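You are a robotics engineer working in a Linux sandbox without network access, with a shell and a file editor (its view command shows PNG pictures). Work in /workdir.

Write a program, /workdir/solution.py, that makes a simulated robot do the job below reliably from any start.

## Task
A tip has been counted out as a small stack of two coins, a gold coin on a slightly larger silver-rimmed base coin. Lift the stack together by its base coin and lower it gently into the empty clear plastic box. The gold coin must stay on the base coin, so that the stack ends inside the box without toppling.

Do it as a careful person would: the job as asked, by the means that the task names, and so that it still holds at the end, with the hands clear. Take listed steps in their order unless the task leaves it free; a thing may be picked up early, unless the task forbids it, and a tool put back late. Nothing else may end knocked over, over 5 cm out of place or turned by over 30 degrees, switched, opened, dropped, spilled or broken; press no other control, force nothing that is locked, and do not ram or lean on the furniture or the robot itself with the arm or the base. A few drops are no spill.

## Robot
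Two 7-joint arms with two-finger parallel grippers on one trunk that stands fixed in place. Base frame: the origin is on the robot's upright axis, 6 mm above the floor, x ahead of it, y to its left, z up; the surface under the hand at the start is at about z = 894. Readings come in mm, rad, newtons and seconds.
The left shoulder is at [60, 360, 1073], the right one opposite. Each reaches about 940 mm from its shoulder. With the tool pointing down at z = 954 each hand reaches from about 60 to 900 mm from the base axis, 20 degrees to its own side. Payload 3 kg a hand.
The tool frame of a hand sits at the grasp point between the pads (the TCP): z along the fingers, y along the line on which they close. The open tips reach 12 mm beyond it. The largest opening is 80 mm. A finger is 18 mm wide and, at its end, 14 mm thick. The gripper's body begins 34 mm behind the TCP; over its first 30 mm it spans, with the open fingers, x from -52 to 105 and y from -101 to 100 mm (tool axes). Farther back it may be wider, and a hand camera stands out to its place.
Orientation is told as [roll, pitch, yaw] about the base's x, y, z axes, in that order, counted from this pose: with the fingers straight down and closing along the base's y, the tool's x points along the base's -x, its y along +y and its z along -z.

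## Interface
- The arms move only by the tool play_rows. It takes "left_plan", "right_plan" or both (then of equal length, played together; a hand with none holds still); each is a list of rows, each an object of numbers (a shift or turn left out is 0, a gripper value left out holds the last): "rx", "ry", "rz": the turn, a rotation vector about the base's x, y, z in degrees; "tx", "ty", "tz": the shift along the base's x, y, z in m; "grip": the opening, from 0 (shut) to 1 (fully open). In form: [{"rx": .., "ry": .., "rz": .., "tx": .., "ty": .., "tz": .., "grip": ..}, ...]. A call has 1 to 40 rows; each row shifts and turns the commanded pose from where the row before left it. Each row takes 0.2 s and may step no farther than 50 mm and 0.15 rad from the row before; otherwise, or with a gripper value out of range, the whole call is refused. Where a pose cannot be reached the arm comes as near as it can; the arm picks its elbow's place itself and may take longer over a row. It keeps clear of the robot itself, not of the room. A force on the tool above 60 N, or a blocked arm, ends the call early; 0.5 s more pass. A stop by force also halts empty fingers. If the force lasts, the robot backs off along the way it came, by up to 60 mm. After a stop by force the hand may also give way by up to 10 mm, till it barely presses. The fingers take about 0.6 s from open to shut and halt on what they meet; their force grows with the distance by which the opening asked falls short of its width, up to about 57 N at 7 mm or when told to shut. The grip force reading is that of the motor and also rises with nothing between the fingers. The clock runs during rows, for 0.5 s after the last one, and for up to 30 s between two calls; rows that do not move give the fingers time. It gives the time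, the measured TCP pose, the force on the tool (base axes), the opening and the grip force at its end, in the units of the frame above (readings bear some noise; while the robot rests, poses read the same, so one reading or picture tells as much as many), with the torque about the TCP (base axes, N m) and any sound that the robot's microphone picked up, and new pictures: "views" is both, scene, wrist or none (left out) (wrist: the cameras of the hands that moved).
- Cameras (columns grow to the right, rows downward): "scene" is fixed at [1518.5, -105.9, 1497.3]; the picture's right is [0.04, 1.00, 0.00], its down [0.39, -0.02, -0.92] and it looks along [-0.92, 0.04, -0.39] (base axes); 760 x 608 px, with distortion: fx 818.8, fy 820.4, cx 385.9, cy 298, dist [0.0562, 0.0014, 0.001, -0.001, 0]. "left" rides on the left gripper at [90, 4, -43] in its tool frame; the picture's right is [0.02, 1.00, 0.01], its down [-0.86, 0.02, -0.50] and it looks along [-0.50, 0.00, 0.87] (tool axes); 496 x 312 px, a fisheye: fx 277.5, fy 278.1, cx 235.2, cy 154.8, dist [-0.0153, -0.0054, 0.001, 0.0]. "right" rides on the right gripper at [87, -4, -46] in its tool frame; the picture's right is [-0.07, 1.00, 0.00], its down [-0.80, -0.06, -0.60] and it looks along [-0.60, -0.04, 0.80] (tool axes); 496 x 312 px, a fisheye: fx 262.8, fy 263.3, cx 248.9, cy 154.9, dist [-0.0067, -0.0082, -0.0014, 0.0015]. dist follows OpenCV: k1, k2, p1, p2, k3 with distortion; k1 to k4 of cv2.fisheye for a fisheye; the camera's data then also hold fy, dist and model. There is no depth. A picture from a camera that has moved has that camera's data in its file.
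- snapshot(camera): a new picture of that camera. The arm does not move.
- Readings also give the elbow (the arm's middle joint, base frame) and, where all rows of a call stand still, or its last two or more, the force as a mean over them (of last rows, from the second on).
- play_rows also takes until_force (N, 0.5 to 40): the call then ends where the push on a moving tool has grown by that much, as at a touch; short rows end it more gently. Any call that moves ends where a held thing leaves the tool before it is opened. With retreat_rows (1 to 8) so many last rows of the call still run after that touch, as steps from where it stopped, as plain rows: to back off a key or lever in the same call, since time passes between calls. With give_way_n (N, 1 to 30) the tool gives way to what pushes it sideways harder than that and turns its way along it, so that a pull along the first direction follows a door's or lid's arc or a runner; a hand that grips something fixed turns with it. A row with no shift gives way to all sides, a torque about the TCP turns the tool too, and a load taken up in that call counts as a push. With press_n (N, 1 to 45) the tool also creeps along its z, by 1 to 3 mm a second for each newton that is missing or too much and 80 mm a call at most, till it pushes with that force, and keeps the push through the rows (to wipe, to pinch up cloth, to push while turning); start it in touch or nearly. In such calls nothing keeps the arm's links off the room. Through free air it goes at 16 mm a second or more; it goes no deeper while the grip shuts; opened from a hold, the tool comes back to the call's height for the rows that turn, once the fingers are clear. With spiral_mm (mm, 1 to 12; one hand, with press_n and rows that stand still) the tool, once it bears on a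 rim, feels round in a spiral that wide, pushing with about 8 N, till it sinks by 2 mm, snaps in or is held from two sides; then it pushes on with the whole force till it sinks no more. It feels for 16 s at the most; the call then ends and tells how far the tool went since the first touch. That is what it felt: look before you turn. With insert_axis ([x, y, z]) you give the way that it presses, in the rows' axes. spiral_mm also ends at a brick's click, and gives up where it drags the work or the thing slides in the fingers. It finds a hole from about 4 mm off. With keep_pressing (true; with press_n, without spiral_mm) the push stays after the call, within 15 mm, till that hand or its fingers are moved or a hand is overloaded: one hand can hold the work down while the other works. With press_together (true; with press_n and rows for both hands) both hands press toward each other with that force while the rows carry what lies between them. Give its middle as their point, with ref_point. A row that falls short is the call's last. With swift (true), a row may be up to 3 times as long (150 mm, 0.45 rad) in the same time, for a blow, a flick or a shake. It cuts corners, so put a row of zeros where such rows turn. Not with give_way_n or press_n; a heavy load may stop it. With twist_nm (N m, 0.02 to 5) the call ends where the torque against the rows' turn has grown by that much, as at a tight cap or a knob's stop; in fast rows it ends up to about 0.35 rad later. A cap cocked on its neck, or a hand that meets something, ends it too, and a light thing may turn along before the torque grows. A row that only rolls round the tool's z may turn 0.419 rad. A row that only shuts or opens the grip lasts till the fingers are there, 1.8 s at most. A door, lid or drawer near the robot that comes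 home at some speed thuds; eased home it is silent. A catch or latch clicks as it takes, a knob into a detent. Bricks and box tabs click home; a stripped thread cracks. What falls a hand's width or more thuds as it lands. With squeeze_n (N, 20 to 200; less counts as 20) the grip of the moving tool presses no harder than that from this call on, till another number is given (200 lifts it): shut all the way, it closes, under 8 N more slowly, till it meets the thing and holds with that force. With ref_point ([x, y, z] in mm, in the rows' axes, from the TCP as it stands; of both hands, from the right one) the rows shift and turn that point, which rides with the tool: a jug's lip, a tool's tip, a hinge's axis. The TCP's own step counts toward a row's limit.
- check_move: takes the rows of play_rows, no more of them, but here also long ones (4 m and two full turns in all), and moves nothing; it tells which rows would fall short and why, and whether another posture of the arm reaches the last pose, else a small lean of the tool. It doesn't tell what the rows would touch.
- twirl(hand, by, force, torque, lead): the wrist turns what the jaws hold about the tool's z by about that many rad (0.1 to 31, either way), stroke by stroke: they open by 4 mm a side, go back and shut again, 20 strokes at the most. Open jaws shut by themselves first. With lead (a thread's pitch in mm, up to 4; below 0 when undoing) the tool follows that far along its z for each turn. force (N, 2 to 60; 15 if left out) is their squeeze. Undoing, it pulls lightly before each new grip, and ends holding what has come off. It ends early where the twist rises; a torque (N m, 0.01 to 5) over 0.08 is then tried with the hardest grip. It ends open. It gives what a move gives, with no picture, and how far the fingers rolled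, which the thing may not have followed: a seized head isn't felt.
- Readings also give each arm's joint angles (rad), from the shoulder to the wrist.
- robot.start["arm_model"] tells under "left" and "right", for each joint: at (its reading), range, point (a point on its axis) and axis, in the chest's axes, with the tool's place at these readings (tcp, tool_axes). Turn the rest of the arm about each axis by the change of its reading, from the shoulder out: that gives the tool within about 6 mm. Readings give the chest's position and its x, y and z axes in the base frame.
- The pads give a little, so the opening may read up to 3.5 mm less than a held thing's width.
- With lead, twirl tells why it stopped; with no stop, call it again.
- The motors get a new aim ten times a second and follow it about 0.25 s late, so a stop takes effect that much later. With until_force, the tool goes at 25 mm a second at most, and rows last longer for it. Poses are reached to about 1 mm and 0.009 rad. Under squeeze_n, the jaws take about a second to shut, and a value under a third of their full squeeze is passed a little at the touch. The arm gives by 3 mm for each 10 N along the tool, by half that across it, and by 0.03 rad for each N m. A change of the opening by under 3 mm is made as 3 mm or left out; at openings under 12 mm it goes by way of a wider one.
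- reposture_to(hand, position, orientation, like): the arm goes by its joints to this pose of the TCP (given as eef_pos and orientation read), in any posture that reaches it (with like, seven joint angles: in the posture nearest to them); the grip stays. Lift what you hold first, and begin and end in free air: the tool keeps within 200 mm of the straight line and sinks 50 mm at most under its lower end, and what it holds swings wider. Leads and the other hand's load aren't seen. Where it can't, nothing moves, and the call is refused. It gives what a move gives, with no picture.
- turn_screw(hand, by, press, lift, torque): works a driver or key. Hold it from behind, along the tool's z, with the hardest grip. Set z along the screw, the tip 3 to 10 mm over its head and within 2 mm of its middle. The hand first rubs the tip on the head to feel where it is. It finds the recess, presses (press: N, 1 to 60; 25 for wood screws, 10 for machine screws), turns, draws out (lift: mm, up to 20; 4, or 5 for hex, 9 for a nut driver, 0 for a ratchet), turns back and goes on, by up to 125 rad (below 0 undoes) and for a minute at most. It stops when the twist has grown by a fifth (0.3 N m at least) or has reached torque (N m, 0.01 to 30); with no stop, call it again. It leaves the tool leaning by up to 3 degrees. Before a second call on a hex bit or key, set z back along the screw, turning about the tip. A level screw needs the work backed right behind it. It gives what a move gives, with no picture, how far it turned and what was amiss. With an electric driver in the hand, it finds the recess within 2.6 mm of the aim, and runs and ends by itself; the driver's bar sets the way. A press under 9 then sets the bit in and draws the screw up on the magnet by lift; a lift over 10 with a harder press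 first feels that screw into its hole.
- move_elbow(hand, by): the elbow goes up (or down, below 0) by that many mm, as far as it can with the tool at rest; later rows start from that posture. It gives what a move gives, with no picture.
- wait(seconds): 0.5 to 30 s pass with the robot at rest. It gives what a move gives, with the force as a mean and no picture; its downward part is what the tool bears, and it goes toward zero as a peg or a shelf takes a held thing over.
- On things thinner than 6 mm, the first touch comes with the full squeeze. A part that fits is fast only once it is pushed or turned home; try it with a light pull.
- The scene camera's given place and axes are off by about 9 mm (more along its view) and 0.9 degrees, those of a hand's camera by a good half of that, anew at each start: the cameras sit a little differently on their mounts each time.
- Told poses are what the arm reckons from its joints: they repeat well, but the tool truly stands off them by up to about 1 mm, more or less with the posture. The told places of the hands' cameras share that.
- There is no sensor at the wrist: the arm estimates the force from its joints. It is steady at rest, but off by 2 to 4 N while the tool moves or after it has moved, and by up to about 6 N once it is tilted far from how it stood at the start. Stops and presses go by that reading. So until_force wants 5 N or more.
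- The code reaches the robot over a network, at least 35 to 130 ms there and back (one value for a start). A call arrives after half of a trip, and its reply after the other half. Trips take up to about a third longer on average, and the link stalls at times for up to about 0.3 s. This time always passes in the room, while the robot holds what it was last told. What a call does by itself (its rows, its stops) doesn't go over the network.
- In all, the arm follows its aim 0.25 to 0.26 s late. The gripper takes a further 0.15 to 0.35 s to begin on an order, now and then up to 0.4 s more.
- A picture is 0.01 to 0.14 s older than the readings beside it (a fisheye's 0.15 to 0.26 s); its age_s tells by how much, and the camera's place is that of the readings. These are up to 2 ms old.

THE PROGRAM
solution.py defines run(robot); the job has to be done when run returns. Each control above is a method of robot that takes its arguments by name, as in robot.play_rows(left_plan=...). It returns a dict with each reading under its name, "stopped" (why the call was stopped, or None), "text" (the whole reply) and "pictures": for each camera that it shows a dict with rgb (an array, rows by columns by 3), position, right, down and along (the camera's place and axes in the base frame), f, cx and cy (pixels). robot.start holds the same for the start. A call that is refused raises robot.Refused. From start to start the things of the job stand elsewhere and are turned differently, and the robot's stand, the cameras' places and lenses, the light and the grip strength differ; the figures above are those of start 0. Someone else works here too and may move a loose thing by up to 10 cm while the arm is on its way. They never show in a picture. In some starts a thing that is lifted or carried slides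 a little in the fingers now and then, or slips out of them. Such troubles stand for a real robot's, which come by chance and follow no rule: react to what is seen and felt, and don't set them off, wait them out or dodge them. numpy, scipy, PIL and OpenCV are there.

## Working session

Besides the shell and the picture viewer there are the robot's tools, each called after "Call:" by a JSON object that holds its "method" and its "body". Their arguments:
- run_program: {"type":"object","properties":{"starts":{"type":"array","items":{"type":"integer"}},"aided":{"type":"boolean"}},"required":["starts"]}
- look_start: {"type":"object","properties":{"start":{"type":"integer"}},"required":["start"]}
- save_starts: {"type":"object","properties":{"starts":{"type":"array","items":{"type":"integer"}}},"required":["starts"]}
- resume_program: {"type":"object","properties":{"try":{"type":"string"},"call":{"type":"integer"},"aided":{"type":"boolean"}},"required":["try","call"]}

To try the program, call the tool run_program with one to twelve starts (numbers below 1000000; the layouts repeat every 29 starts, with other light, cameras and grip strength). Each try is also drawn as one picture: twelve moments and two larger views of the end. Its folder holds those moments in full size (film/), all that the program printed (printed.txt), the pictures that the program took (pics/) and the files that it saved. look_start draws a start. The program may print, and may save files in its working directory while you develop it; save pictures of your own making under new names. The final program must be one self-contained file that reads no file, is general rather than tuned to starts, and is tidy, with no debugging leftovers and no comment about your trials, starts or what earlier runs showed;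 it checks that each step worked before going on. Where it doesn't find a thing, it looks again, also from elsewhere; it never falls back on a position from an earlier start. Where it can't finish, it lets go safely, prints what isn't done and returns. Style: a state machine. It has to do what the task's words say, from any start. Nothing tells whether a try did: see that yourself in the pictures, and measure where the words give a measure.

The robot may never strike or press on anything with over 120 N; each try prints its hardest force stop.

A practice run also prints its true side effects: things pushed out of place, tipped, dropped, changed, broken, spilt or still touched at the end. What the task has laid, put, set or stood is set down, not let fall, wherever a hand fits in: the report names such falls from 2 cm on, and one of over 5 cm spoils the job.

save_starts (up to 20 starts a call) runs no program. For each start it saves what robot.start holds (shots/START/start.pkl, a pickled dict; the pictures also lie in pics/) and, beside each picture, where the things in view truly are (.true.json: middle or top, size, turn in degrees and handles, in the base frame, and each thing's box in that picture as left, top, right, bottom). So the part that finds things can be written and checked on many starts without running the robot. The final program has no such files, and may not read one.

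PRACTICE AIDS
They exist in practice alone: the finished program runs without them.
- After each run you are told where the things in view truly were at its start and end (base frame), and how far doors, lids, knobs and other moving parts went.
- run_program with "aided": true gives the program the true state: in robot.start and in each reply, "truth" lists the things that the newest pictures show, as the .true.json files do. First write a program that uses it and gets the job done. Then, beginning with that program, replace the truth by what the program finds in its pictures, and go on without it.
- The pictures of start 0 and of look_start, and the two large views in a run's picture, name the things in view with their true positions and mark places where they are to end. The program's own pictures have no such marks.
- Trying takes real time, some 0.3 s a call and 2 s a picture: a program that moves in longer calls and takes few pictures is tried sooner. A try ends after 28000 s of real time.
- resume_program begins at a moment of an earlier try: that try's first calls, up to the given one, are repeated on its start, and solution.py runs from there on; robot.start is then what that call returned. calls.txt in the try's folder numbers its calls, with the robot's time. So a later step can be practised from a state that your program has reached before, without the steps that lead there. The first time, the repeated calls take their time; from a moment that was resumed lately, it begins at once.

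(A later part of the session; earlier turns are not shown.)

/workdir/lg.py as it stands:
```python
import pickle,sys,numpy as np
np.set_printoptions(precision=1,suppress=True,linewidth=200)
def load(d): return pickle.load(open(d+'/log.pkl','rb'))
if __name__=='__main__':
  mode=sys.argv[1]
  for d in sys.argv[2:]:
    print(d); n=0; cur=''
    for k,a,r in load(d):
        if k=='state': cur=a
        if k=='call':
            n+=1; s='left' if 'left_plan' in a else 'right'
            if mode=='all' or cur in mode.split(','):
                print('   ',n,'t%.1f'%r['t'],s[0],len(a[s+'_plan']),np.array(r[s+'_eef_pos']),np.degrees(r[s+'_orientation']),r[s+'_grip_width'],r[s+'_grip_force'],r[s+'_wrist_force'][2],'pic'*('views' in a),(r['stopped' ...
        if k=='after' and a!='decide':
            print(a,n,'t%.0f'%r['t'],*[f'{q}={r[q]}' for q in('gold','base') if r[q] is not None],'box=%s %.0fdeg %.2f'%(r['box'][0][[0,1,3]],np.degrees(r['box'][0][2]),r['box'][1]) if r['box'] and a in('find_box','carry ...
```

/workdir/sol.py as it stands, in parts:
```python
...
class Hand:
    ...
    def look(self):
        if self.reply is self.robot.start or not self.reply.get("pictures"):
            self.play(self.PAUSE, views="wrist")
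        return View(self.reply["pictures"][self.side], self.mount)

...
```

Call:
{"method": "run_program", "body": {"starts": [100,101,102,103,104,105]}}

```text
start 100: the program ran to its end; ended at 135 s after 47 calls; force stops 0; side effects: none; picture: runs/013_start100/film.png
truly, at the start (base frame, mm): two euro coin middle [697.0, 161.0, 912.0], turned -83.0 degrees; note box middle [722.0, -22.0, 949.0], turned -136.0 degrees; fifty cent coin middle [697.0, 161.0, 914.0], turned -83.0 degrees; receipt pad middle [697.0, 161.0, 908.0], turned -83.0 degrees; pay out key middle [855.0, 205.0, 938.0], slid to -0.0 (shut 0.0, open 2.0); plus key middle [867.0, -154.0, 924.0], slid to -0.0 (shut 0.0, open 2.0); ok key middle [861.0, 154.0, 938.0], slid to -0.0 (shut 0.0, open 2.0); equals key middle [864.0, -126.0, 924.0], slid to -0.0 (shut 0.0, open 2.0); plus five key middle [893.0, 210.0, 938.0], slid to -0.0 (shut 0.0, open 2.0); comma key middle [861.0, -98.0, 924.0], slid to -0.0 (shut 0.0, open 2.0); minus key middle [893.0, -151.0, 924.0], slid to -0.0 (shut 0.0, open 2.0); zero key middle [858.0, -70.0, 924.0], slid to -0.0 (shut 0.0, open 2.0); three key middle [890.0, -123.0, 924.0], slid to -0.0 (shut 0.0, open 2.0); plus ten key middle [899.0, 158.0, 938.0], slid to -0.0 (shut 0.0, open 2.0); player card middle [836.0, 41.0, 952.0], turned -91.0 degrees; two key middle [887.0, -95.0, 924.0], slid to -0.0 (shut 0.0, open 2.0)
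truly, at the end (base frame, mm): two euro coin middle [723.0, -23.0, 909.0], turned -127.0 degrees; note box middle [722.0, -23.0, 949.0], turned -136.0 degrees; fifty cent coin middle [723.0, -23.0, 911.0], turned -127.0 degrees; player card middle [836.0, 41.0, 952.0], turned -91.0 degrees; player card middle [872.0, 40.0, 952.0], turned -91.0 degrees; zero key middle [858.0, -70.0, 924.0], slid to -0.0 (shut 0.0, open 2.0); receipt pad middle [692.0, 165.0, 908.0], turned -83.0 degrees; comma key middle [861.0, -98.0, 924.0], slid to -0.0 (shut 0.0, open 2.0); player card middle [908.0, 39.0, 952.0], turned -91.0 degrees; one key middle [884.0, -67.0, 924.0], slid to -0.0 (shut 0.0, open 2.0); equals key middle [864.0, -126.0, 924.0], slid to -0.0 (shut 0.0, open 2.0); two key middle [887.0, -95.0, 924.0], slid to -0.0 (shut 0.0, open 2.0); ok key middle [861.0, 154.0, 938.0], slid to -0.0 (shut 0.0, open 2.0); card rack middle [906.0, 39.0, 918.0], turned -91.0 degrees; four key middle [909.0, -64.0, 924.0], slid to -0.0 (shut 0.0, open 2.0); plus key middle [867.0, -154.0, 924.0], slid to -0.0 (shut 0.0, open 2.0)
truly, parts that move: pay out key slides from 0 (shut) to 2 (open) mm: -0 at the start, -0 to -0 on the way, -0 at the end; plus key slides from 0 (shut) to 2 (open) mm: -0 at the start, -0 to -0 on the way, -0 at the end; ok key slides from 0 (shut) to 2 (open) mm: -0 at the start, -0 to -0 on the way, -0 at the end; equals key slides from 0 (shut) to 2 (open) mm: -0 at the start, -0 to -0 on the way, -0 at the end; plus five key slides from 0 (shut) to 2 (open) mm: -0 at the start, -0 to -0 on the way, -0 at the end; comma key slides from 0 (shut) to 2 (open) mm: -0 at the start, -0 to -0 on the way, -0 at the end; minus key slides from 0 (shut) to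 2 (open) mm: -0 at the start, -0 to -0 on the way, -0 at the end; zero key slides from 0 (shut) to 2 (open) mm: -0 at the start, -0 to -0 on the way, -0 at the end
Done: the coins lie stacked in the box.
SgbAGgbAGCbCLRgbF

start 101: the program ran to its end; ended at 101 s after 31 calls; force stops 0; side effects: none; picture: runs/013_start101/film.png
truly, at the start (base frame, mm): two euro coin middle [692.0, 72.0, 913.0], turned -93.0 degrees; note box middle [653.0, -225.0, 950.0], turned 142.0 degrees; fifty cent coin middle [692.0, 72.0, 916.0], turned -93.0 degrees; receipt pad middle [692.0, 72.0, 909.0], turned -93.0 degrees; player card middle [789.0, -80.0, 954.0], turned -93.0 degrees; player card middle [825.0, -82.0, 954.0], turned -93.0 degrees; ok key middle [853.0, 38.0, 940.0], slid to -0.0 (shut 0.0, open 2.0); pay out key middle [855.0, 90.0, 940.0], slid to -0.0 (shut 0.0, open 2.0)
truly, at the end (base frame, mm): two euro coin middle [653.0, -225.0, 910.0], turned -85.0 degrees; note box middle [653.0, -225.0, 950.0], turned 142.0 degrees; fifty cent coin middle [653.0, -225.0, 913.0], turned -85.0 degrees; equals key middle [810.0, -238.0, 926.0], slid to -0.0 (shut 0.0, open 2.0); comma key middle [811.0, -210.0, 926.0], slid to -0.0 (shut 0.0, open 2.0); plus key middle [808.0, -266.0, 926.0], slid to -0.0 (shut 0.0, open 2.0); zero key middle [813.0, -182.0, 926.0], slid to -0.0 (shut 0.0, open 2.0); player card middle [789.0, -80.0, 954.0], turned -93.0 degrees; three key middle [836.0, -240.0, 926.0], slid to -0.0 (shut 0.0, open 2.0); two key middle [837.0, -212.0, 926.0], slid to -0.0 (shut 0.0, open 2.0); minus key middle [834.0, -268.0, 926.0], slid to -0.0 (shut 0.0, open 2.0); one key middle [838.0, -184.0, 926.0], slid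 to -0.0 (shut 0.0, open 2.0); player card middle [825.0, -82.0, 954.0], turned -93.0 degrees; six key middle [862.0, -241.0, 926.0], slid to -0.0 (shut 0.0, open 2.0); five key middle [863.0, -213.0, 926.0], slid to -0.0 (shut 0.0, open 2.0); times key middle [860.0, -269.0, 926.0], slid to -0.0 (shut 0.0, open 2.0)
truly, parts that move: ok key slides from 0 (shut) to 2 (open) mm: -0 at the start, -0 to -0 on the way, -0 at the end; pay out key slides from 0 (shut) to 2 (open) mm: -0 at the start, -0 to -0 on the way, -0 at the end; plus ten key slides from 0 (shut) to 2 (open) mm: -0 at the start, -0 to -0 on the way, -0 at the end; plus five key slides from 0 (shut) to 2 (open) mm: -0 at the start, -0 to -0 on the way, -0 at the end; zero key slides from 0 (shut) to 2 (open) mm: -0 at the start, -0 to -0 on the way, -0 at the end; equals key slides from 0 (shut) to 2 (open) mm: -0 at the start, -0 to -0 on the way, -0 at the end; comma key slides from 0 (shut) to 2 (open) mm: -0 at the start, -0 to -0 on the way, -0 at the end; plus key slides from 0 (shut) to 2 (open) mm: -0 at the start, -0 to -0 on the way, -0 at the end
Done: the coins lie stacked in the box.
SgbAGCbCLRgbF

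start 102: the program ran to its end; ended at 93 s after 30 calls; force stops 0; side effects: none; picture: runs/013_start102/film.png
truly, at the start (base frame, mm): two euro coin middle [622.0, 108.0, 916.0], turned -85.0 degrees; note box middle [595.0, -53.0, 953.0], turned 39.0 degrees; plus key middle [772.0, -211.0, 928.0], slid to -0.0 (shut 0.0, open 2.0); equals key middle [765.0, -184.0, 928.0], slid to -0.0 (shut 0.0, open 2.0); minus key middle [797.0, -205.0, 928.0], slid to -0.0 (shut 0.0, open 2.0); comma key middle [758.0, -157.0, 928.0], slid to -0.0 (shut 0.0, open 2.0); three key middle [790.0, -178.0, 928.0], slid to -0.0 (shut 0.0, open 2.0); ten euro banknote middle [818.0, -277.0, 914.0], its own corners [[759.0, -317.0, 913.0], [885.0, -303.0, 913.0], [878.0, -237.0, 913.0], [752.0, -250.0, 913.0]], 100% lying open; zero key middle [751.0, -130.0, 928.0], slid to -0.0 (shut 0.0, open 2.0); two key middle [783.0, -151.0, 928.0], slid to -0.0 (shut 0.0, open 2.0); times key middle [822.0, -199.0, 928.0], slid to -0.0 (shut 0.0, open 2.0); six key middle [815.0, -172.0, 928.0], slid to -0.0 (shut 0.0, open 2.0); one key middle [777.0, -123.0, 928.0], slid to -0.0 (shut 0.0, open 2.0); five key middle [809.0, -144.0, 928.0], slid to -0.0 (shut 0.0, open 2.0); clear key middle [848.0, -192.0, 928.0], slid to -0.0 (shut 0.0, open 2.0); nine key middle [841.0, -165.0, 928.0], slid to -0.0 (shut 0.0, open 2.0)
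truly, at the end (base frame, mm): two euro coin middle [595.0, -52.0, 913.0], turned -114.0 degrees; note box middle [595.0, -53.0, 953.0], turned 39.0 degrees; fifty cent coin middle [595.0, -52.0, 915.0], turned -114.0 degrees; zero key middle [751.0, -130.0, 928.0], slid to -0.0 (shut 0.0, open 2.0); receipt pad middle [622.0, 108.0, 912.0], turned -85.0 degrees; player card middle [802.0, -3.0, 957.0], turned -94.0 degrees; comma key middle [758.0, -157.0, 928.0], slid to -0.0 (shut 0.0, open 2.0); one key middle [777.0, -123.0, 928.0], slid to -0.0 (shut 0.0, open 2.0); two key middle [783.0, -151.0, 928.0], slid to -0.0 (shut 0.0, open 2.0); equals key middle [765.0, -184.0, 928.0], slid to -0.0 (shut 0.0, open 2.0); four key middle [802.0, -117.0, 928.0], slid to -0.0 (shut 0.0, open 2.0); player card middle [837.0, -6.0, 957.0], turned -94.0 degrees; ok key middle [785.0, 95.0, 942.0], slid to -0.0 (shut 0.0, open 2.0); three key middle [790.0, -178.0, 928.0], slid to -0.0 (shut 0.0, open 2.0); five key middle [809.0, -144.0, 928.0], slid to -0.0 (shut 0.0, open 2.0); plus key middle [772.0, -211.0, 928.0], slid to -0.0 (shut 0.0, open 2.0)
truly, parts that move: plus key slides from 0 (shut) to 2 (open) mm: -0 at the start, -0 to -0 on the way, -0 at the end; equals key slides from 0 (shut) to 2 (open) mm: -0 at the start, -0 to -0 on the way, -0 at the end; minus key slides from 0 (shut) to 2 (open) mm: -0 at the start, -0 to -0 on the way, -0 at the end; comma key slides from 0 (shut) to 2 (open) mm: -0 at the start, -0 to -0 on the way, -0 at the end; three key slides from 0 (shut) to 2 (open) mm: -0 at the start, -0 to -0 on the way, -0 at the end; zero key slides from 0 (shut) to 2 (open) mm: -0 at the start, -0 to -0 on the way, -0 at the end; two key slides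 from 0 (shut) to 2 (open) mm: -0 at the start, -0 to -0 on the way, -0 at the end; times key slides from 0 (shut) to 2 (open) mm: -0 at the start, -0 to -0 on the way, -0 at the end
Done: the coins lie stacked in the box.
SgbAGCLRgbF

start 103: the program ran to its end; ended at 104 s after 32 calls; force stops 0; side effects: tub coin was pushed out of place; tub coin was dropped, not set down; picture: runs/013_start103/film.png
truly, at the start (base frame, mm): two euro coin middle [693.0, 49.0, 910.0], turned -89.0 degrees; note box middle [627.0, -187.0, 947.0], turned 107.0 degrees; fifty cent coin middle [693.0, 49.0, 913.0], turned -89.0 degrees; receipt pad middle [693.0, 49.0, 906.0], turned -89.0 degrees; pay out key middle [854.0, 79.0, 937.0], slid to -0.0 (shut 0.0, open 2.0); ok key middle [855.0, 27.0, 937.0], slid to -0.0 (shut 0.0, open 2.0); player card middle [813.0, -90.0, 951.0], turned -90.0 degrees; plus five key middle [892.0, 80.0, 937.0], slid to -0.0 (shut 0.0, open 2.0); player card middle [849.0, -90.0, 951.0], turned -90.0 degrees; plus ten key middle [893.0, 28.0, 937.0], slid to -0.0 (shut 0.0, open 2.0)
truly, at the end (base frame, mm): two euro coin middle [636.0, -212.0, 907.0], turned 83.0 degrees; note box middle [627.0, -187.0, 947.0], turned 107.0 degrees; fifty cent coin middle [622.0, -153.0, 914.0], turned 22.0 degrees; player card middle [813.0, -90.0, 951.0], turned -90.0 degrees; comma key middle [831.0, -205.0, 923.0], slid to -0.0 (shut 0.0, open 2.0); zero key middle [832.0, -177.0, 923.0], slid to -0.0 (shut 0.0, open 2.0); equals key middle [830.0, -233.0, 923.0], slid to -0.0 (shut 0.0, open 2.0); plus key middle [828.0, -261.0, 923.0], slid to -0.0 (shut 0.0, open 2.0); player card middle [849.0, -90.0, 951.0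], turned -90.0 degrees; two key middle [857.0, -206.0, 923.0], slid to -0.0 (shut 0.0, open 2.0); one key middle [858.0, -178.0, 923.0], slid to -0.0 (shut 0.0, open 2.0); three key middle [856.0, -234.0, 923.0], slid to -0.0 (shut 0.0, open 2.0); minus key middle [854.0, -262.0, 923.0], slid to -0.0 (shut 0.0, open 2.0); player card middle [885.0, -90.0, 951.0], turned -90.0 degrees; five key middle [883.0, -207.0, 923.0], slid to -0.0 (shut 0.0, open 2.0); four key middle [884.0, -179.0, 923.0], slid to -0.0 (shut 0.0, open 2.0)
truly, parts that move: pay out key slides from 0 (shut) to 2 (open) mm: -0 at the start, -0 to -0 on the way, -0 at the end; ok key slides from 0 (shut) to 2 (open) mm: -0 at the start, -0 to -0 on the way, -0 at the end; plus five key slides from 0 (shut) to 2 (open) mm: -0 at the start, -0 to -0 on the way, -0 at the end; plus ten key slides from 0 (shut) to 2 (open) mm: -0 at the start, -0 to -0 on the way, -0 at the end; zero key slides from 0 (shut) to 2 (open) mm: -0 at the start, -0 to -0 on the way, -0 at the end; one key slides from 0 (shut) to 2 (open) mm: -0 at the start, -0 to -0 on the way, -0 at the end; comma key slides from 0 (shut) to 2 (open) mm: -0 at the start, -0 to -0 on the way, -0 at the end; equals key slides from 0 (shut) to 2 (open) mm: -0 at the start, -0 to -0 on the way, -0 at the end
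Done: the coins lie stacked in the box.
SgbAGCbC[after_slip]gbF

start 104: the program ran to its end; ended at 92 s after 27 calls; force stops 0; side effects: none; picture: runs/013_start104/film.png
truly, at the start (base frame, mm): two euro coin middle [658.0, 150.0, 904.0], turned -85.0 degrees; note box middle [565.0, -155.0, 940.0], turned -83.0 degrees; plus key middle [796.0, -169.0, 916.0], slid to -0.0 (shut 0.0, open 2.0); equals key middle [795.0, -142.0, 916.0], slid to -0.0 (shut 0.0, open 2.0); minus key middle [822.0, -168.0, 916.0], slid to -0.0 (shut 0.0, open 2.0); fifty cent coin middle [658.0, 150.0, 906.0], turned -85.0 degrees; comma key middle [793.0, -114.0, 916.0], slid to -0.0 (shut 0.0, open 2.0); receipt pad middle [658.0, 150.0, 899.0], turned -85.0 degrees; three key middle [820.0, -140.0, 916.0], slid to -0.0 (shut 0.0, open 2.0); zero key middle [791.0, -86.0, 916.0], slid to -0.0 (shut 0.0, open 2.0); times key middle [848.0, -166.0, 916.0], slid to -0.0 (shut 0.0, open 2.0); ten euro banknote middle [856.0, -234.0, 901.0], its own corners [[797.0, -274.0, 901.0], [923.0, -260.0, 901.0], [916.0, -193.0, 901.0], [790.0, -207.0, 901.0]], 100% lying open; two key middle [819.0, -112.0, 916.0], slid to -0.0 (shut 0.0, open 2.0)
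truly, at the end (base frame, mm): two euro coin middle [565.0, -155.0, 901.0], turned 145.0 degrees; note box middle [565.0, -156.0, 940.0], turned -83.0 degrees; fifty cent coin middle [565.0, -158.0, 903.0], turned 146.0 degrees; equals key middle [795.0, -142.0, 916.0], slid to -0.0 (shut 0.0, open 2.0); comma key middle [793.0, -114.0, 916.0], slid to -0.0 (shut 0.0, open 2.0); plus key middle [796.0, -169.0, 916.0], slid to -0.0 (shut 0.0, open 2.0); zero key middle [791.0, -86.0, 916.0], slid to -0.0 (shut 0.0, open 2.0); player card middle [767.0, 18.0, 944.0], turned -90.0 degrees; three key middle [820.0, -140.0, 916.0], slid to -0.0 (shut 0.0, open 2.0); two key middle [819.0, -112.0, 916.0], slid to -0.0 (shut 0.0, open 2.0); minus key middle [822.0, -168.0, 916.0], slid to -0.0 (shut 0.0, open 2.0); one key middle [817.0, -84.0, 916.0], slid to -0.0 (shut 0.0, open 2.0); player card middle [803.0, 18.0, 944.0], turned -90.0 degrees; six key middle [846.0, -138.0, 916.0], slid to -0.0 (shut 0.0, open 2.0); five key middle [845.0, -110.0, 916.0], slid to -0.0 (shut 0.0, open 2.0); times key middle [848.0, -166.0, 916.0], slid to -0.0 (shut 0.0, open 2.0)
truly, parts that move: plus key slides from 0 (shut) to 2 (open) mm: -0 at the start, -0 to -0 on the way, -0 at the end; equals key slides from 0 (shut) to 2 (open) mm: -0 at the start, -0 to -0 on the way, -0 at the end; minus key slides from 0 (shut) to 2 (open) mm: -0 at the start, -0 to -0 on the way, -0 at the end; comma key slides from 0 (shut) to 2 (open) mm: -0 at the start, -0 to -0 on the way, -0 at the end; three key slides from 0 (shut) to 2 (open) mm: -0 at the start, -0 to -0 on the way, -0 at the end; zero key slides from 0 (shut) to 2 (open) mm: -0 at the start, -0 to -0 on the way, -0 at the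 end; times key slides from 0 (shut) to 2 (open) mm: -0 at the start, -0 to -0 on the way, -0 at the end; two key slides from 0 (shut) to 2 (open) mm: -0 at the start, -0 to -0 on the way, -0 at the end
Done: the coins lie stacked in the box.
SgbAGCLRgbF

start 105: the program ran to its end; ended at 119 s after 38 calls; force stops 0; side effects: tub coin was pushed out of place; picture: runs/013_start105/film.png
truly, at the start (base frame, mm): two euro coin middle [630.0, 98.0, 908.0], turned -90.0 degrees; note box middle [653.0, -55.0, 945.0], turned -162.0 degrees; fifty cent coin middle [630.0, 98.0, 911.0], turned -90.0 degrees; receipt pad middle [630.0, 98.0, 904.0], turned -90.0 degrees; pay out key middle [793.0, 124.0, 935.0], slid to -0.0 (shut 0.0, open 2.0); plus key middle [715.0, -226.0, 921.0], slid to -0.0 (shut 0.0, open 2.0); equals key middle [714.0, -198.0, 921.0], slid to -0.0 (shut 0.0, open 2.0); minus key middle [741.0, -225.0, 921.0], slid to -0.0 (shut 0.0, open 2.0); ok key middle [792.0, 72.0, 935.0], slid to -0.0 (shut 0.0, open 2.0); three key middle [740.0, -197.0, 921.0], slid to -0.0 (shut 0.0, open 2.0); comma key middle [714.0, -170.0, 921.0], slid to -0.0 (shut 0.0, open 2.0); plus five key middle [831.0, 123.0, 935.0], slid to -0.0 (shut 0.0, open 2.0); times key middle [767.0, -225.0, 921.0], slid to -0.0 (shut 0.0, open 2.0); two key middle [740.0, -169.0, 921.0], slid to -0.0 (shut 0.0, open 2.0); six key middle [766.0, -197.0, 921.0], slid to -0.0 (shut 0.0, open 2.0); zero key middle [713.0, -142.0, 921.0], slid to -0.0 (shut 0.0, open 2.0)
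truly, at the end (base frame, mm): two euro coin middle [691.0, 31.0, 902.0], turned -80.0 degrees; note box middle [600.0, -36.0, 945.0], turned -161.0 degrees; plus key middle [715.0, -226.0, 921.0], slid to -0.0 (shut 0.0, open 2.0); equals key middle [714.0, -198.0, 921.0], slid to -0.0 (shut 0.0, open 2.0); comma key middle [714.0, -170.0, 921.0], slid to -0.0 (shut 0.0, open 2.0); zero key middle [713.0, -142.0, 921.0], slid to -0.0 (shut 0.0, open 2.0); minus key middle [741.0, -225.0, 921.0], slid to -0.0 (shut 0.0, open 2.0); three key middle [740.0, -197.0, 921.0], slid to -0.0 (shut 0.0, open 2.0); two key middle [740.0, -169.0, 921.0], slid to -0.0 (shut 0.0, open 2.0); one key middle [739.0, -141.0, 921.0], slid to -0.0 (shut 0.0, open 2.0); times key middle [767.0, -225.0, 921.0], slid to -0.0 (shut 0.0, open 2.0); six key middle [766.0, -197.0, 921.0], slid to -0.0 (shut 0.0, open 2.0); five key middle [766.0, -169.0, 921.0], slid to -0.0 (shut 0.0, open 2.0); four key middle [765.0, -141.0, 921.0], slid to -0.0 (shut 0.0, open 2.0); calculator middle [776.0, -182.0, 910.0], turned -89.0 degrees; clear key middle [793.0, -224.0, 921.0], slid to -0.0 (shut 0.0, open 2.0)
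truly, parts that move: pay out key slides from 0 (shut) to 2 (open) mm: -0 at the start, -0 to -0 on the way, -0 at the end; plus key slides from 0 (shut) to 2 (open) mm: -0 at the start, -0 to -0 on the way, -0 at the end; equals key slides from 0 (shut) to 2 (open) mm: -0 at the start, -0 to -0 on the way, -0 at the end; minus key slides from 0 (shut) to 2 (open) mm: -0 at the start, -0 to -0 on the way, -0 at the end; ok key slides from 0 (shut) to 2 (open) mm: -0 at the start, -0 to -0 on the way, -0 at the end; three key slides from 0 (shut) to 2 (open) mm: -0 at the start, -0 to -0 on the way, -0 at the end; comma key slides from 0 (shut) to 2 (open) mm: -0 at the start, -0 to -0 on the way, -0 at the end; plus five key slides from 0 (shut) to 2 (open) mm: -0 at the start, -0 to -0 on the way, -0 at the end
Not done: the coins are not seen stacked in the box; the gold coin can't be found.
SgbAGC[after_slip][glance_for_base][after_slip]g[give_up]
```

```bash
cd /workdir && python lg.py grip,carry,lower,glance_for_base runs/013_start100 runs/013_start103 runs/013_start105 | cut -c1-150; cat > pv.py <<'E'
import sys,numpy as np,cv2
from PIL import Image
from lg import load
# pv.py out cols run:call,call ...
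tiles=[]
for a in sys.argv[3:]:
    d,cs=a.split(':'); calls=[r for k,_,r in load('runs/'+d) if k=='call']
    for c in cs.split(','):
        for p in (calls[int(c)-1].get('pictures') or {}).values():
            im=np.array(p['rgb']); cv2.putText(im,d+' '+c,(4,14),0,.45,(255,0,255),1); tiles.append(im)
n=int(sys.argv[2])
while len(tiles)%n: tiles.append(tiles[0]*0)
Image.fromarray(np.vstack([np.hstack(tiles[i:i+n]) for i in range(0,len(tiles),n)])).save(sys.argv[1])
E
```

```text
runs/013_start100
survey 1 t0  yaw 0 w 80.0
find_gold 5 t21 gold=[697.5 161.3 913.9]  yaw 46 w 80.0
find_box 7 t28 gold=[697.5 161.3 913.9] box=[722.2 -22.6 905.3] 224deg 0.64 yaw 23 w 80.0
approach 15 t43 gold=[697.4 161.3 917.4]  yaw -14 w 41.6
    16 t46.7 l 33 [697.5 160.7 926.8] [  0.2  -0.1 -14. ] 41.6 0.1 0.8  stopped in row 15 (left hand): the force on the to 
    17 t48.5 l 3 [697.8 160.7 927.6] [  0.    0.1 -14. ] 0.0 28.4 -1.8   
    18 t50.5 l 5 [697.8 160.7 927.6] [  0.    0.1 -14. ] 40.0 0.1 -1.8   
grip 18 t50 box=[722.2 -22.6 905.3] 224deg 0.64 yaw -14 w 40.0
find_gold 22 t64 gold=[698.1 161.3 916.9]  yaw 46 w 40.0
find_box 24 t71 gold=[698.1 161.3 916.9] box=[722.8 -22.1 906.8] 224deg 0.68 yaw 23 w 40.0
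approach 32 t85 gold=[698.1 161.3 918.5]  yaw 46 w 40.0
    33 t89.8 l 33 [697.6 161.4 922.7] [ 0.2  0.1 46.1] 40.0 0.1 2.0  stopped in row 22 (left hand): the force on the to 
    34 t91.4 l 3 [697.5 161.4 922.7] [ 0.2  0.1 46.1] 23.8 36.7 1.3   
grip 34 t91 gold=[698.1 161.3 918.5] box=[722.8 -22.1 903.6] 224deg 0.68 yaw 46 w 23.8
    35 t95.8 l 19 [ 722.8  -21.4 1015.3] [-0.2 -0.3  0.1] 23.8 36.9 0.4 pic  
carry 35 t96  yaw 0 w 23.8
find_box 37 t102 box=[722.7 -22.  906. ] 224deg 0.67 yaw 23 w 24.1
    38 t104.5 l 8 [ 722.6  -21.7 1017.6] [ 0.1 -0.4  0.5] 24.1 37.2 -0.2 pic  
carry 38 t104 box=[722.7 -22.  906. ] 224deg 0.67 yaw 1 w 24.1
    39 t109.8 l 28 [723.2 -22.5 958.5] [0.  0.4 0.1] 24.1 37.2 2.3  stopped in row 23 (left hand): the force on the to 
lower 39 t110  yaw 0 w 24.1
release 40 t111  yaw 0 w 30.4
find_gold 44 t125 gold=[724.4 -21.8 911. ]  yaw 46 w 30.4
find_box 46 t132 gold=[724.4 -21.8 911. ] box=[722.3 -22.  906. ] 224deg 0.64 yaw 23 w 30.4
finish 47 t135 gold=[724.4 -21.8 911. ]  yaw 0 w 30.4
runs/013_start103
survey 1 t0  yaw 0 w 80.1
find_gold 5 t23 gold=[692.6  49.8 914.3]  yaw 45 w 80.1
find_box 7 t30 gold=[692.6  49.8 914.3] box=[ 626.7 -186.1  906.5] 107deg 0.72 yaw 23 w 80.1
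approach 15 t47 gold=[692.6  49.9 918.1]  yaw 0 w 39.9
    16 t52.6 r 33 [692.7  50.5 921. ] [0.  0.4 0. ] 39.9 0.1 0.9  stopped in row 24 (right hand): the force on the t 
    17 t55.1 r 3 [692.6  50.6 921.1] [0.  0.4 0. ] 24.1 28.3 0.6   
grip 17 t55 gold=[692.6  49.9 918.1] box=[ 626.7 -186.1  902. ] 107deg 0.72 yaw 0 w 24.1
    18 t60.0 r 21 [ 626.5 -186.9 1013.7] [  0.2  -0.2 -26. ] 24.1 28.0 -0.6 pic  
carry 18 t60  yaw -26 w 24.1
find_box 20 t66 box=[ 626.9 -186.1  905.4] 107deg 0.69 yaw 23 w 24.1
    21 t69.1 r 10 [ 626.9 -186.5 1016.7] [-0.3 -0.1 60.2] 3.5 0.1 -0.1 pic stopped in row 9 (right hand): the held thing left 
carry 21 t69 box=[ 626.9 -186.1  905.4] 107deg 0.69 yaw 60 w 3.5
after_slip 21 t69  yaw 60 w 3.5
find_gold 29 t94 gold=[ 622.2 -150.5  911. ]  yaw 46 w 0.0
find_box 31 t101 gold=[ 622.2 -150.5  911. ] box=[ 627.  -186.1  905.4] 107deg 0.62 yaw 23 w 0.0
finish 32 t104 gold=[ 622.2 -150.5  911. ]  yaw 0 w 0.0
runs/013_start105
survey 1 t0  yaw 0 w 80.0
find_gold 5 t23 gold=[630.4  98.1 912.1]  yaw 45 w 80.0
find_box 7 t30 gold=[630.4  98.1 912.1] box=[651.7 -55.1 903.7] 198deg 0.58 yaw 23 w 80.0
approach 15 t46 gold=[630.4  98.2 914.7]  yaw -38 w 40.0
    16 t51.4 r 33 [630.6  98.3 919.7] [ -0.1   0.  -37.7] 40.0 0.0 2.5  stopped in row 21 (right hand): the force on the t 
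    17 t53.2 r 3 [630.6  98.3 919.8] [ -0.1   0.  -37.7] 24.0 36.1 2.4   
grip 17 t53 gold=[630.4  98.2 914.7] box=[651.7 -55.1 901.3] 198deg 0.58 yaw -38 w 24.0
    18 t57.5 r 18 [ 651.6  -54.6 1013.6] [  0.3   0.  -28.5] 22.7 36.2 1.7 pic  
carry 18 t58 gold=[630.4  98.2 914.7] box=[651.7 -55.1 901.3] 198deg 0.58 yaw -29 w 22.7
after_slip 18 t58  yaw -29 w 22.7
    19 t60.1 r 10 [ 651.6  -54.9 1036.3] [-0.2  0.   6.1] 22.7 35.7 3.0 pic  
    20 t61.9 r 12 [ 643.9   -2.6 1035.7] [  0.   -0.3 -28.7] 0.0 27.5 1.1 pic stopped in row 7 (right hand): the held thing left 
glance_for_base 20 t62  yaw -29 w 0.0
after_slip 20 t62  yaw -29 w 0.0
find_gold 37 t116  yaw -17 w 0.0
give_up 38 t119  yaw -0 w 0.0
```

```bash
cd /workdir && ls && wc -l src/* && cat build.sh dev.sh harness.py && cat src/a_head.py src/b_view.py
```

```text
build.sh
collect.py
data.py
dev.sh
dropbody.py
drops.py
droptest.py
harness.py
lg.py
lib0.py
mont.py
mounts.pkl
pics
pv.py
runs
shots
sol.py
solution.py
src
start0
t_box.py
t_box2.py
t_coin.py
t_sep.py
t_v.py
tr.py
trc.py
v
   41 src/a_head.py
  154 src/b_view.py
  121 src/c_box.py
  145 src/d_coin.py
   34 src/e_plan.py
  148 src/f_hand.py
  486 src/g_job.py
 1129 total
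cat src/*.py > sol.py
sh build.sh; cat sol.py harness.py $1 > solution.py; python -c "import solution"


# ---- development harness (not part of the final program)
import pickle, traceback, time
def _wrap(job, log):
    for st in State:
        n = st.name.lower()
        if hasattr(job, n):
            def mk(f, n):
                def g():
                    log.append(('state', n, None))
                    try: return f()
                    finally:
                        h = job.hand
                        log.append(('after', n, dict(gold=job.gold and job.gold.place.copy(), base=job.base and job.base.place.copy(), box=job.box and (job.box.pose, job.box.score), counter=job.counter, side=h and h.side, mount=h and h.mount.copy(), pos=h and h.reading('eef_pos'), yaw=h and h.yaw, w=h and h.reading('grip_width'), t=h and h.reply['t'], hints=(list(job.coin_hints), list(job.box_hints)))))
                return g
            setattr(job, n, mk(getattr(job, n), n))
class _Robot:
    def __init__(s, r, log): s.r, s.log, s.start, s.Refused = r, log, r.start, r.Refused
    def play_rows(s, **k):
        try: r = s.r.play_rows(**k)
        except s.Refused as e: print('REFUSED', e); raise
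        s.log.append(('call', k, r)); return r
def run(robot):
    log = [('start', None, robot.start)]
    job = Job(_Robot(robot, log))
    if 'inject' in globals(): inject(job, log)
    _wrap(job, log)
    try: job.run()
    finally:
        pickle.dump(log, open('log.pkl', 'wb'))
        ab = dict(survey='S', decide='', find_gold='g', find_base='e', find_box='b', approach='A', grip='G', carry='C', lower='L', release='R', finish='F')
        print(''.join(ab.get(n, '[%s]' % n) for k, n, _ in log if k == 'state'))
"""Lift a stack of two coins by its base coin and lower it into the clear box.

The hand camera finds the coins and the box; its mount is calibrated on the coins on the way.
The fingertips feel for the surface under the stack, so that they close on the base coin.
They then go into the box along its diagonal until the hand meets the rim, and open there.

Lengths are in mm and angles in rad, in the robot's base frame.
"""
from collections import Counter, deque
from dataclasses import dataclass
from enum import Enum, auto
from functools import cached_property

import cv2
import numpy as np
from scipy import ndimage
from scipy.optimize import least_squares
from scipy.spatial.transform import Rotation

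# The things of the job.
GOLD_RADIUS, GOLD_THICK = 12.1, 2.4
BASE_RADIUS, BASE_THICK = 12.9, 2.2
CORE_RADIUS = 9.2                   # the yellow middle of the base coin
STACK_TOP = 10.0                    # of the stack on its pad, over the counter
BOX_HALF, BOX_HEIGHT, BOX_WALL = 45.0, 88.0, 2.0
SLOT_HALF, SILL_HEIGHT = 20.0, 12.0
ROUGH_COUNTER_Z = 900.0             # until it has been measured

# The robot.
SHOULDERS = {"left": np.array([60.0, 360.0, 1073.0]), "right": np.array([60.0, -360.0, 1073.0])}
TIP = 12.0                          # the fingertips, under the TCP
PALM = 34.0                         # the hand's body, over the TCP
BODY_PARTS = (((0, 0), (32, 104)), ((0, 0), (52, 18)), ((-70, 0), (55, 30)))  # middles, half sizes
FINGER_CORNERS = np.array([[10, 41], [10, -41], [-10, 41], [-10, -41]])
FIRM_GRIP, LIGHT_GRIP = 35.0, 20.0  # N
PAD_GIVE = 1.7                      # by which the opening reads under a held coin's width

# Heights of the TCP over the counter.
SURVEY_HEIGHT = 230.0
TRAVEL_HEIGHT = 135.0
CARRY_HEIGHT = BOX_HEIGHT + TIP + 12.0


# ------------------------------------------------------------------ geometry

def heading(angle):
    return np.stack([np.cos(angle), np.sin(angle)], -1)


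def bearing(xy):
    return np.arctan2(xy[..., 1], xy[..., 0])


def at_height(xy, z):
    xy = np.asarray(xy, float)
    return np.concatenate([xy, np.broadcast_to(z, xy.shape[:-1])[..., None]], -1)


def turned(xy, angle):
    c, s = np.cos(angle), np.sin(angle)
    xy = np.asarray(xy, float)
    return np.stack([c * xy[..., 0] - s * xy[..., 1], s * xy[..., 0] + c * xy[..., 1]], -1)


def wrapped(angle, period):
    return (angle + period / 2) % period - period / 2


def length(vectors):
    return np.linalg.norm(vectors, axis=-1)


def lattice(*axes):
    return np.stack(np.meshgrid(*axes, indexing="ij"), -1)


def square_grid(centre, half, step):
    offsets = np.arange(-half, half + step / 2, step)
    return lattice(centre[0] + offsets, centre[1] + offsets)


def peaks(score, spacing, count):
    """Indices of the highest local maxima of a map."""
    cells = np.argwhere((score == ndimage.maximum_filter(score, spacing)) & (score > 0))
    return [tuple(cell) for cell in cells[np.argsort(-score[tuple(cells.T)])[:count]]]


def blurred(image, sigma):
    return cv2.GaussianBlur(image, (0, 0), sigma)


# ------------------------------------------------------------------- cameras

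LINE_TURNS = 16


def log_tones(rgb):
    """Brightness, yellowness and redness, on a log scale so that a shadow keeps the colour."""
    r, g, b = np.moveaxis(np.log(rgb.astype(np.float32) + 12), -1, 0)
    return np.stack([(r + g + b) / 3, (r + g) / 2 - b, r - g], -1)


class View:
    """A picture and its camera. `mount` corrects the camera's told place and axes."""

    def __init__(self, picture, mount=None):
        self.picture = picture
        self.mount = np.zeros(6) if mount is None else mount
        self.rgb = np.asarray(picture["rgb"], np.float32)

    def pose(self, mount=None):
        mount = self.mount if mount is None else mount
        axes = np.array([self.picture[key] for key in ("right", "down", "along")], float)
        origin = np.asarray(self.picture["position"], float) + mount[:3] @ axes
        return origin, Rotation.from_rotvec(mount[3:]).as_matrix() @ axes

    def project(self, points, mount=None):
        p = self.picture
        origin, axes = self.pose(mount)
        x, y, z = np.moveaxis((points - origin) @ axes.T, -1, 0)
        k = np.r_[p.get("dist", []), np.zeros(5)]
        if p.get("model") == "fisheye":
            r = np.hypot(x, y) + 1e-9
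            angle = np.minimum(np.arctan2(r, z), 1.6)
            a2 = angle * angle
            gain = angle * (1 + a2 * (k[0] + a2 * (k[1] + a2 * (k[2] + a2 * k[3])))) / r
            u, v = x * gain, y * gain
        else:
            x, y = (np.clip(w / np.maximum(z, 1.0), -2, 2) for w in (x, y))
            r2 = x * x + y * y
            gain = 1 + r2 * (k[0] + r2 * (k[1] + r2 * k[4]))
            u = x * gain + 2 * k[2] * x * y + k[3] * (r2 + 2 * x * x)
            v = y * gain + 2 * k[3] * x * y + k[2] * (r2 + 2 * y * y)
        return np.stack([p["cx"] + p["f"] * u, p["cy"] + p.get("fy", p["f"]) * v], -1)

    def shows(self, pixels, margin=3):
        size = np.array(self.rgb.shape[1::-1])
        return np.all((pixels > margin) & (pixels < size - 1 - margin), -1)

    @staticmethod
    def sample(image, pixels):
        """The image at a two-dimensional array of pixel places."""
        return cv2.remap(image, pixels.astype(np.float32), None, cv2.INTER_LINEAR,
                         borderMode=cv2.BORDER_REPLICATE)

    @cached_property
    def tones(self):
        return log_tones(self.rgb)

    @cached_property
    def bare(self):
        """1 where the picture is as light and as pale as the counter, else 0."""
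        tones = blurred(self.tones, 1.5)
        light = tones[..., 0] > np.percentile(tones[..., 0], 65)
        change = tones - np.median(tones[light], 0)
        pale = (change[..., 0] > -0.6) & (length(change[..., 1:]) < 0.2)
        return cv2.erode(pale.astype(np.float32), np.ones((3, 3)))

    @cached_property
    def line_maps(self):
        """Thin dark or bluish lines on a plain ground: one map per direction, stacked."""
        smooth = blurred(self.rgb, 0.7)
        ground = log_tones(cv2.medianBlur(smooth.round().astype(np.uint8), 11))
        detail = log_tones(smooth) - ground
        signal = -detail[..., 0] - 2.0 * detail[..., 1]
        signal = np.maximum(signal, np.maximum(-2.5 * detail[..., 1], 0.5 * detail[..., 0]))
        lit = ground[..., 0] > np.percentile(ground[..., 0], 75) - 1.2
        noise = 1.5 * np.median(np.abs(detail[..., 0] + 2.0 * detail[..., 1])[lit])
        lines = np.clip((signal - noise) / (0.03 + 2 * noise), 0, 1) * lit
        busy = cv2.medianBlur(cv2.convertScaleAbs(detail[..., 0], alpha=1000), 19) / 1000
        plain = 1 / (1 + (np.maximum(busy - noise / 2, 0) / 0.022) ** 4)
        offsets = lattice(*[np.arange(-12, 13)] * 2)[..., ::-1]
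        maps = []
        for turn in range(LINE_TURNS):
            along, across = np.moveaxis(turned(offsets, -turn * np.pi / LINE_TURNS), -1, 0)
            core, flank = (np.exp(-along ** 2 / 32 - across ** 2 / (2 * w * w)) for w in (0.8, 5))
            kernel = core / core.sum() - 1.3 * flank / flank.sum()
            maps.append(2 * cv2.filter2D(lines, -1, kernel) * plain)
        return np.vstack(maps).astype(np.float32)

    def line_strength(self, pixels, directions):
        """How much the picture looks like a thin line along the given pixel directions."""
        turn = np.round(bearing(directions) * LINE_TURNS / np.pi) % LINE_TURNS
        stacked = pixels.copy()
        stacked[..., 1] += turn * len(self.rgb)
        return self.sample(self.line_maps, stacked) * self.shows(pixels)


def clutter(views, points):
    """Which of the points none of the views looks through on to the bare counter."""
    free = np.zeros(points.shape[:-1], bool)
    for view in views:
        pixels = view.project(points)
        free |= view.shows(pixels) & (view.sample(view.bare, pixels) > 0.5)
    return ~free
```

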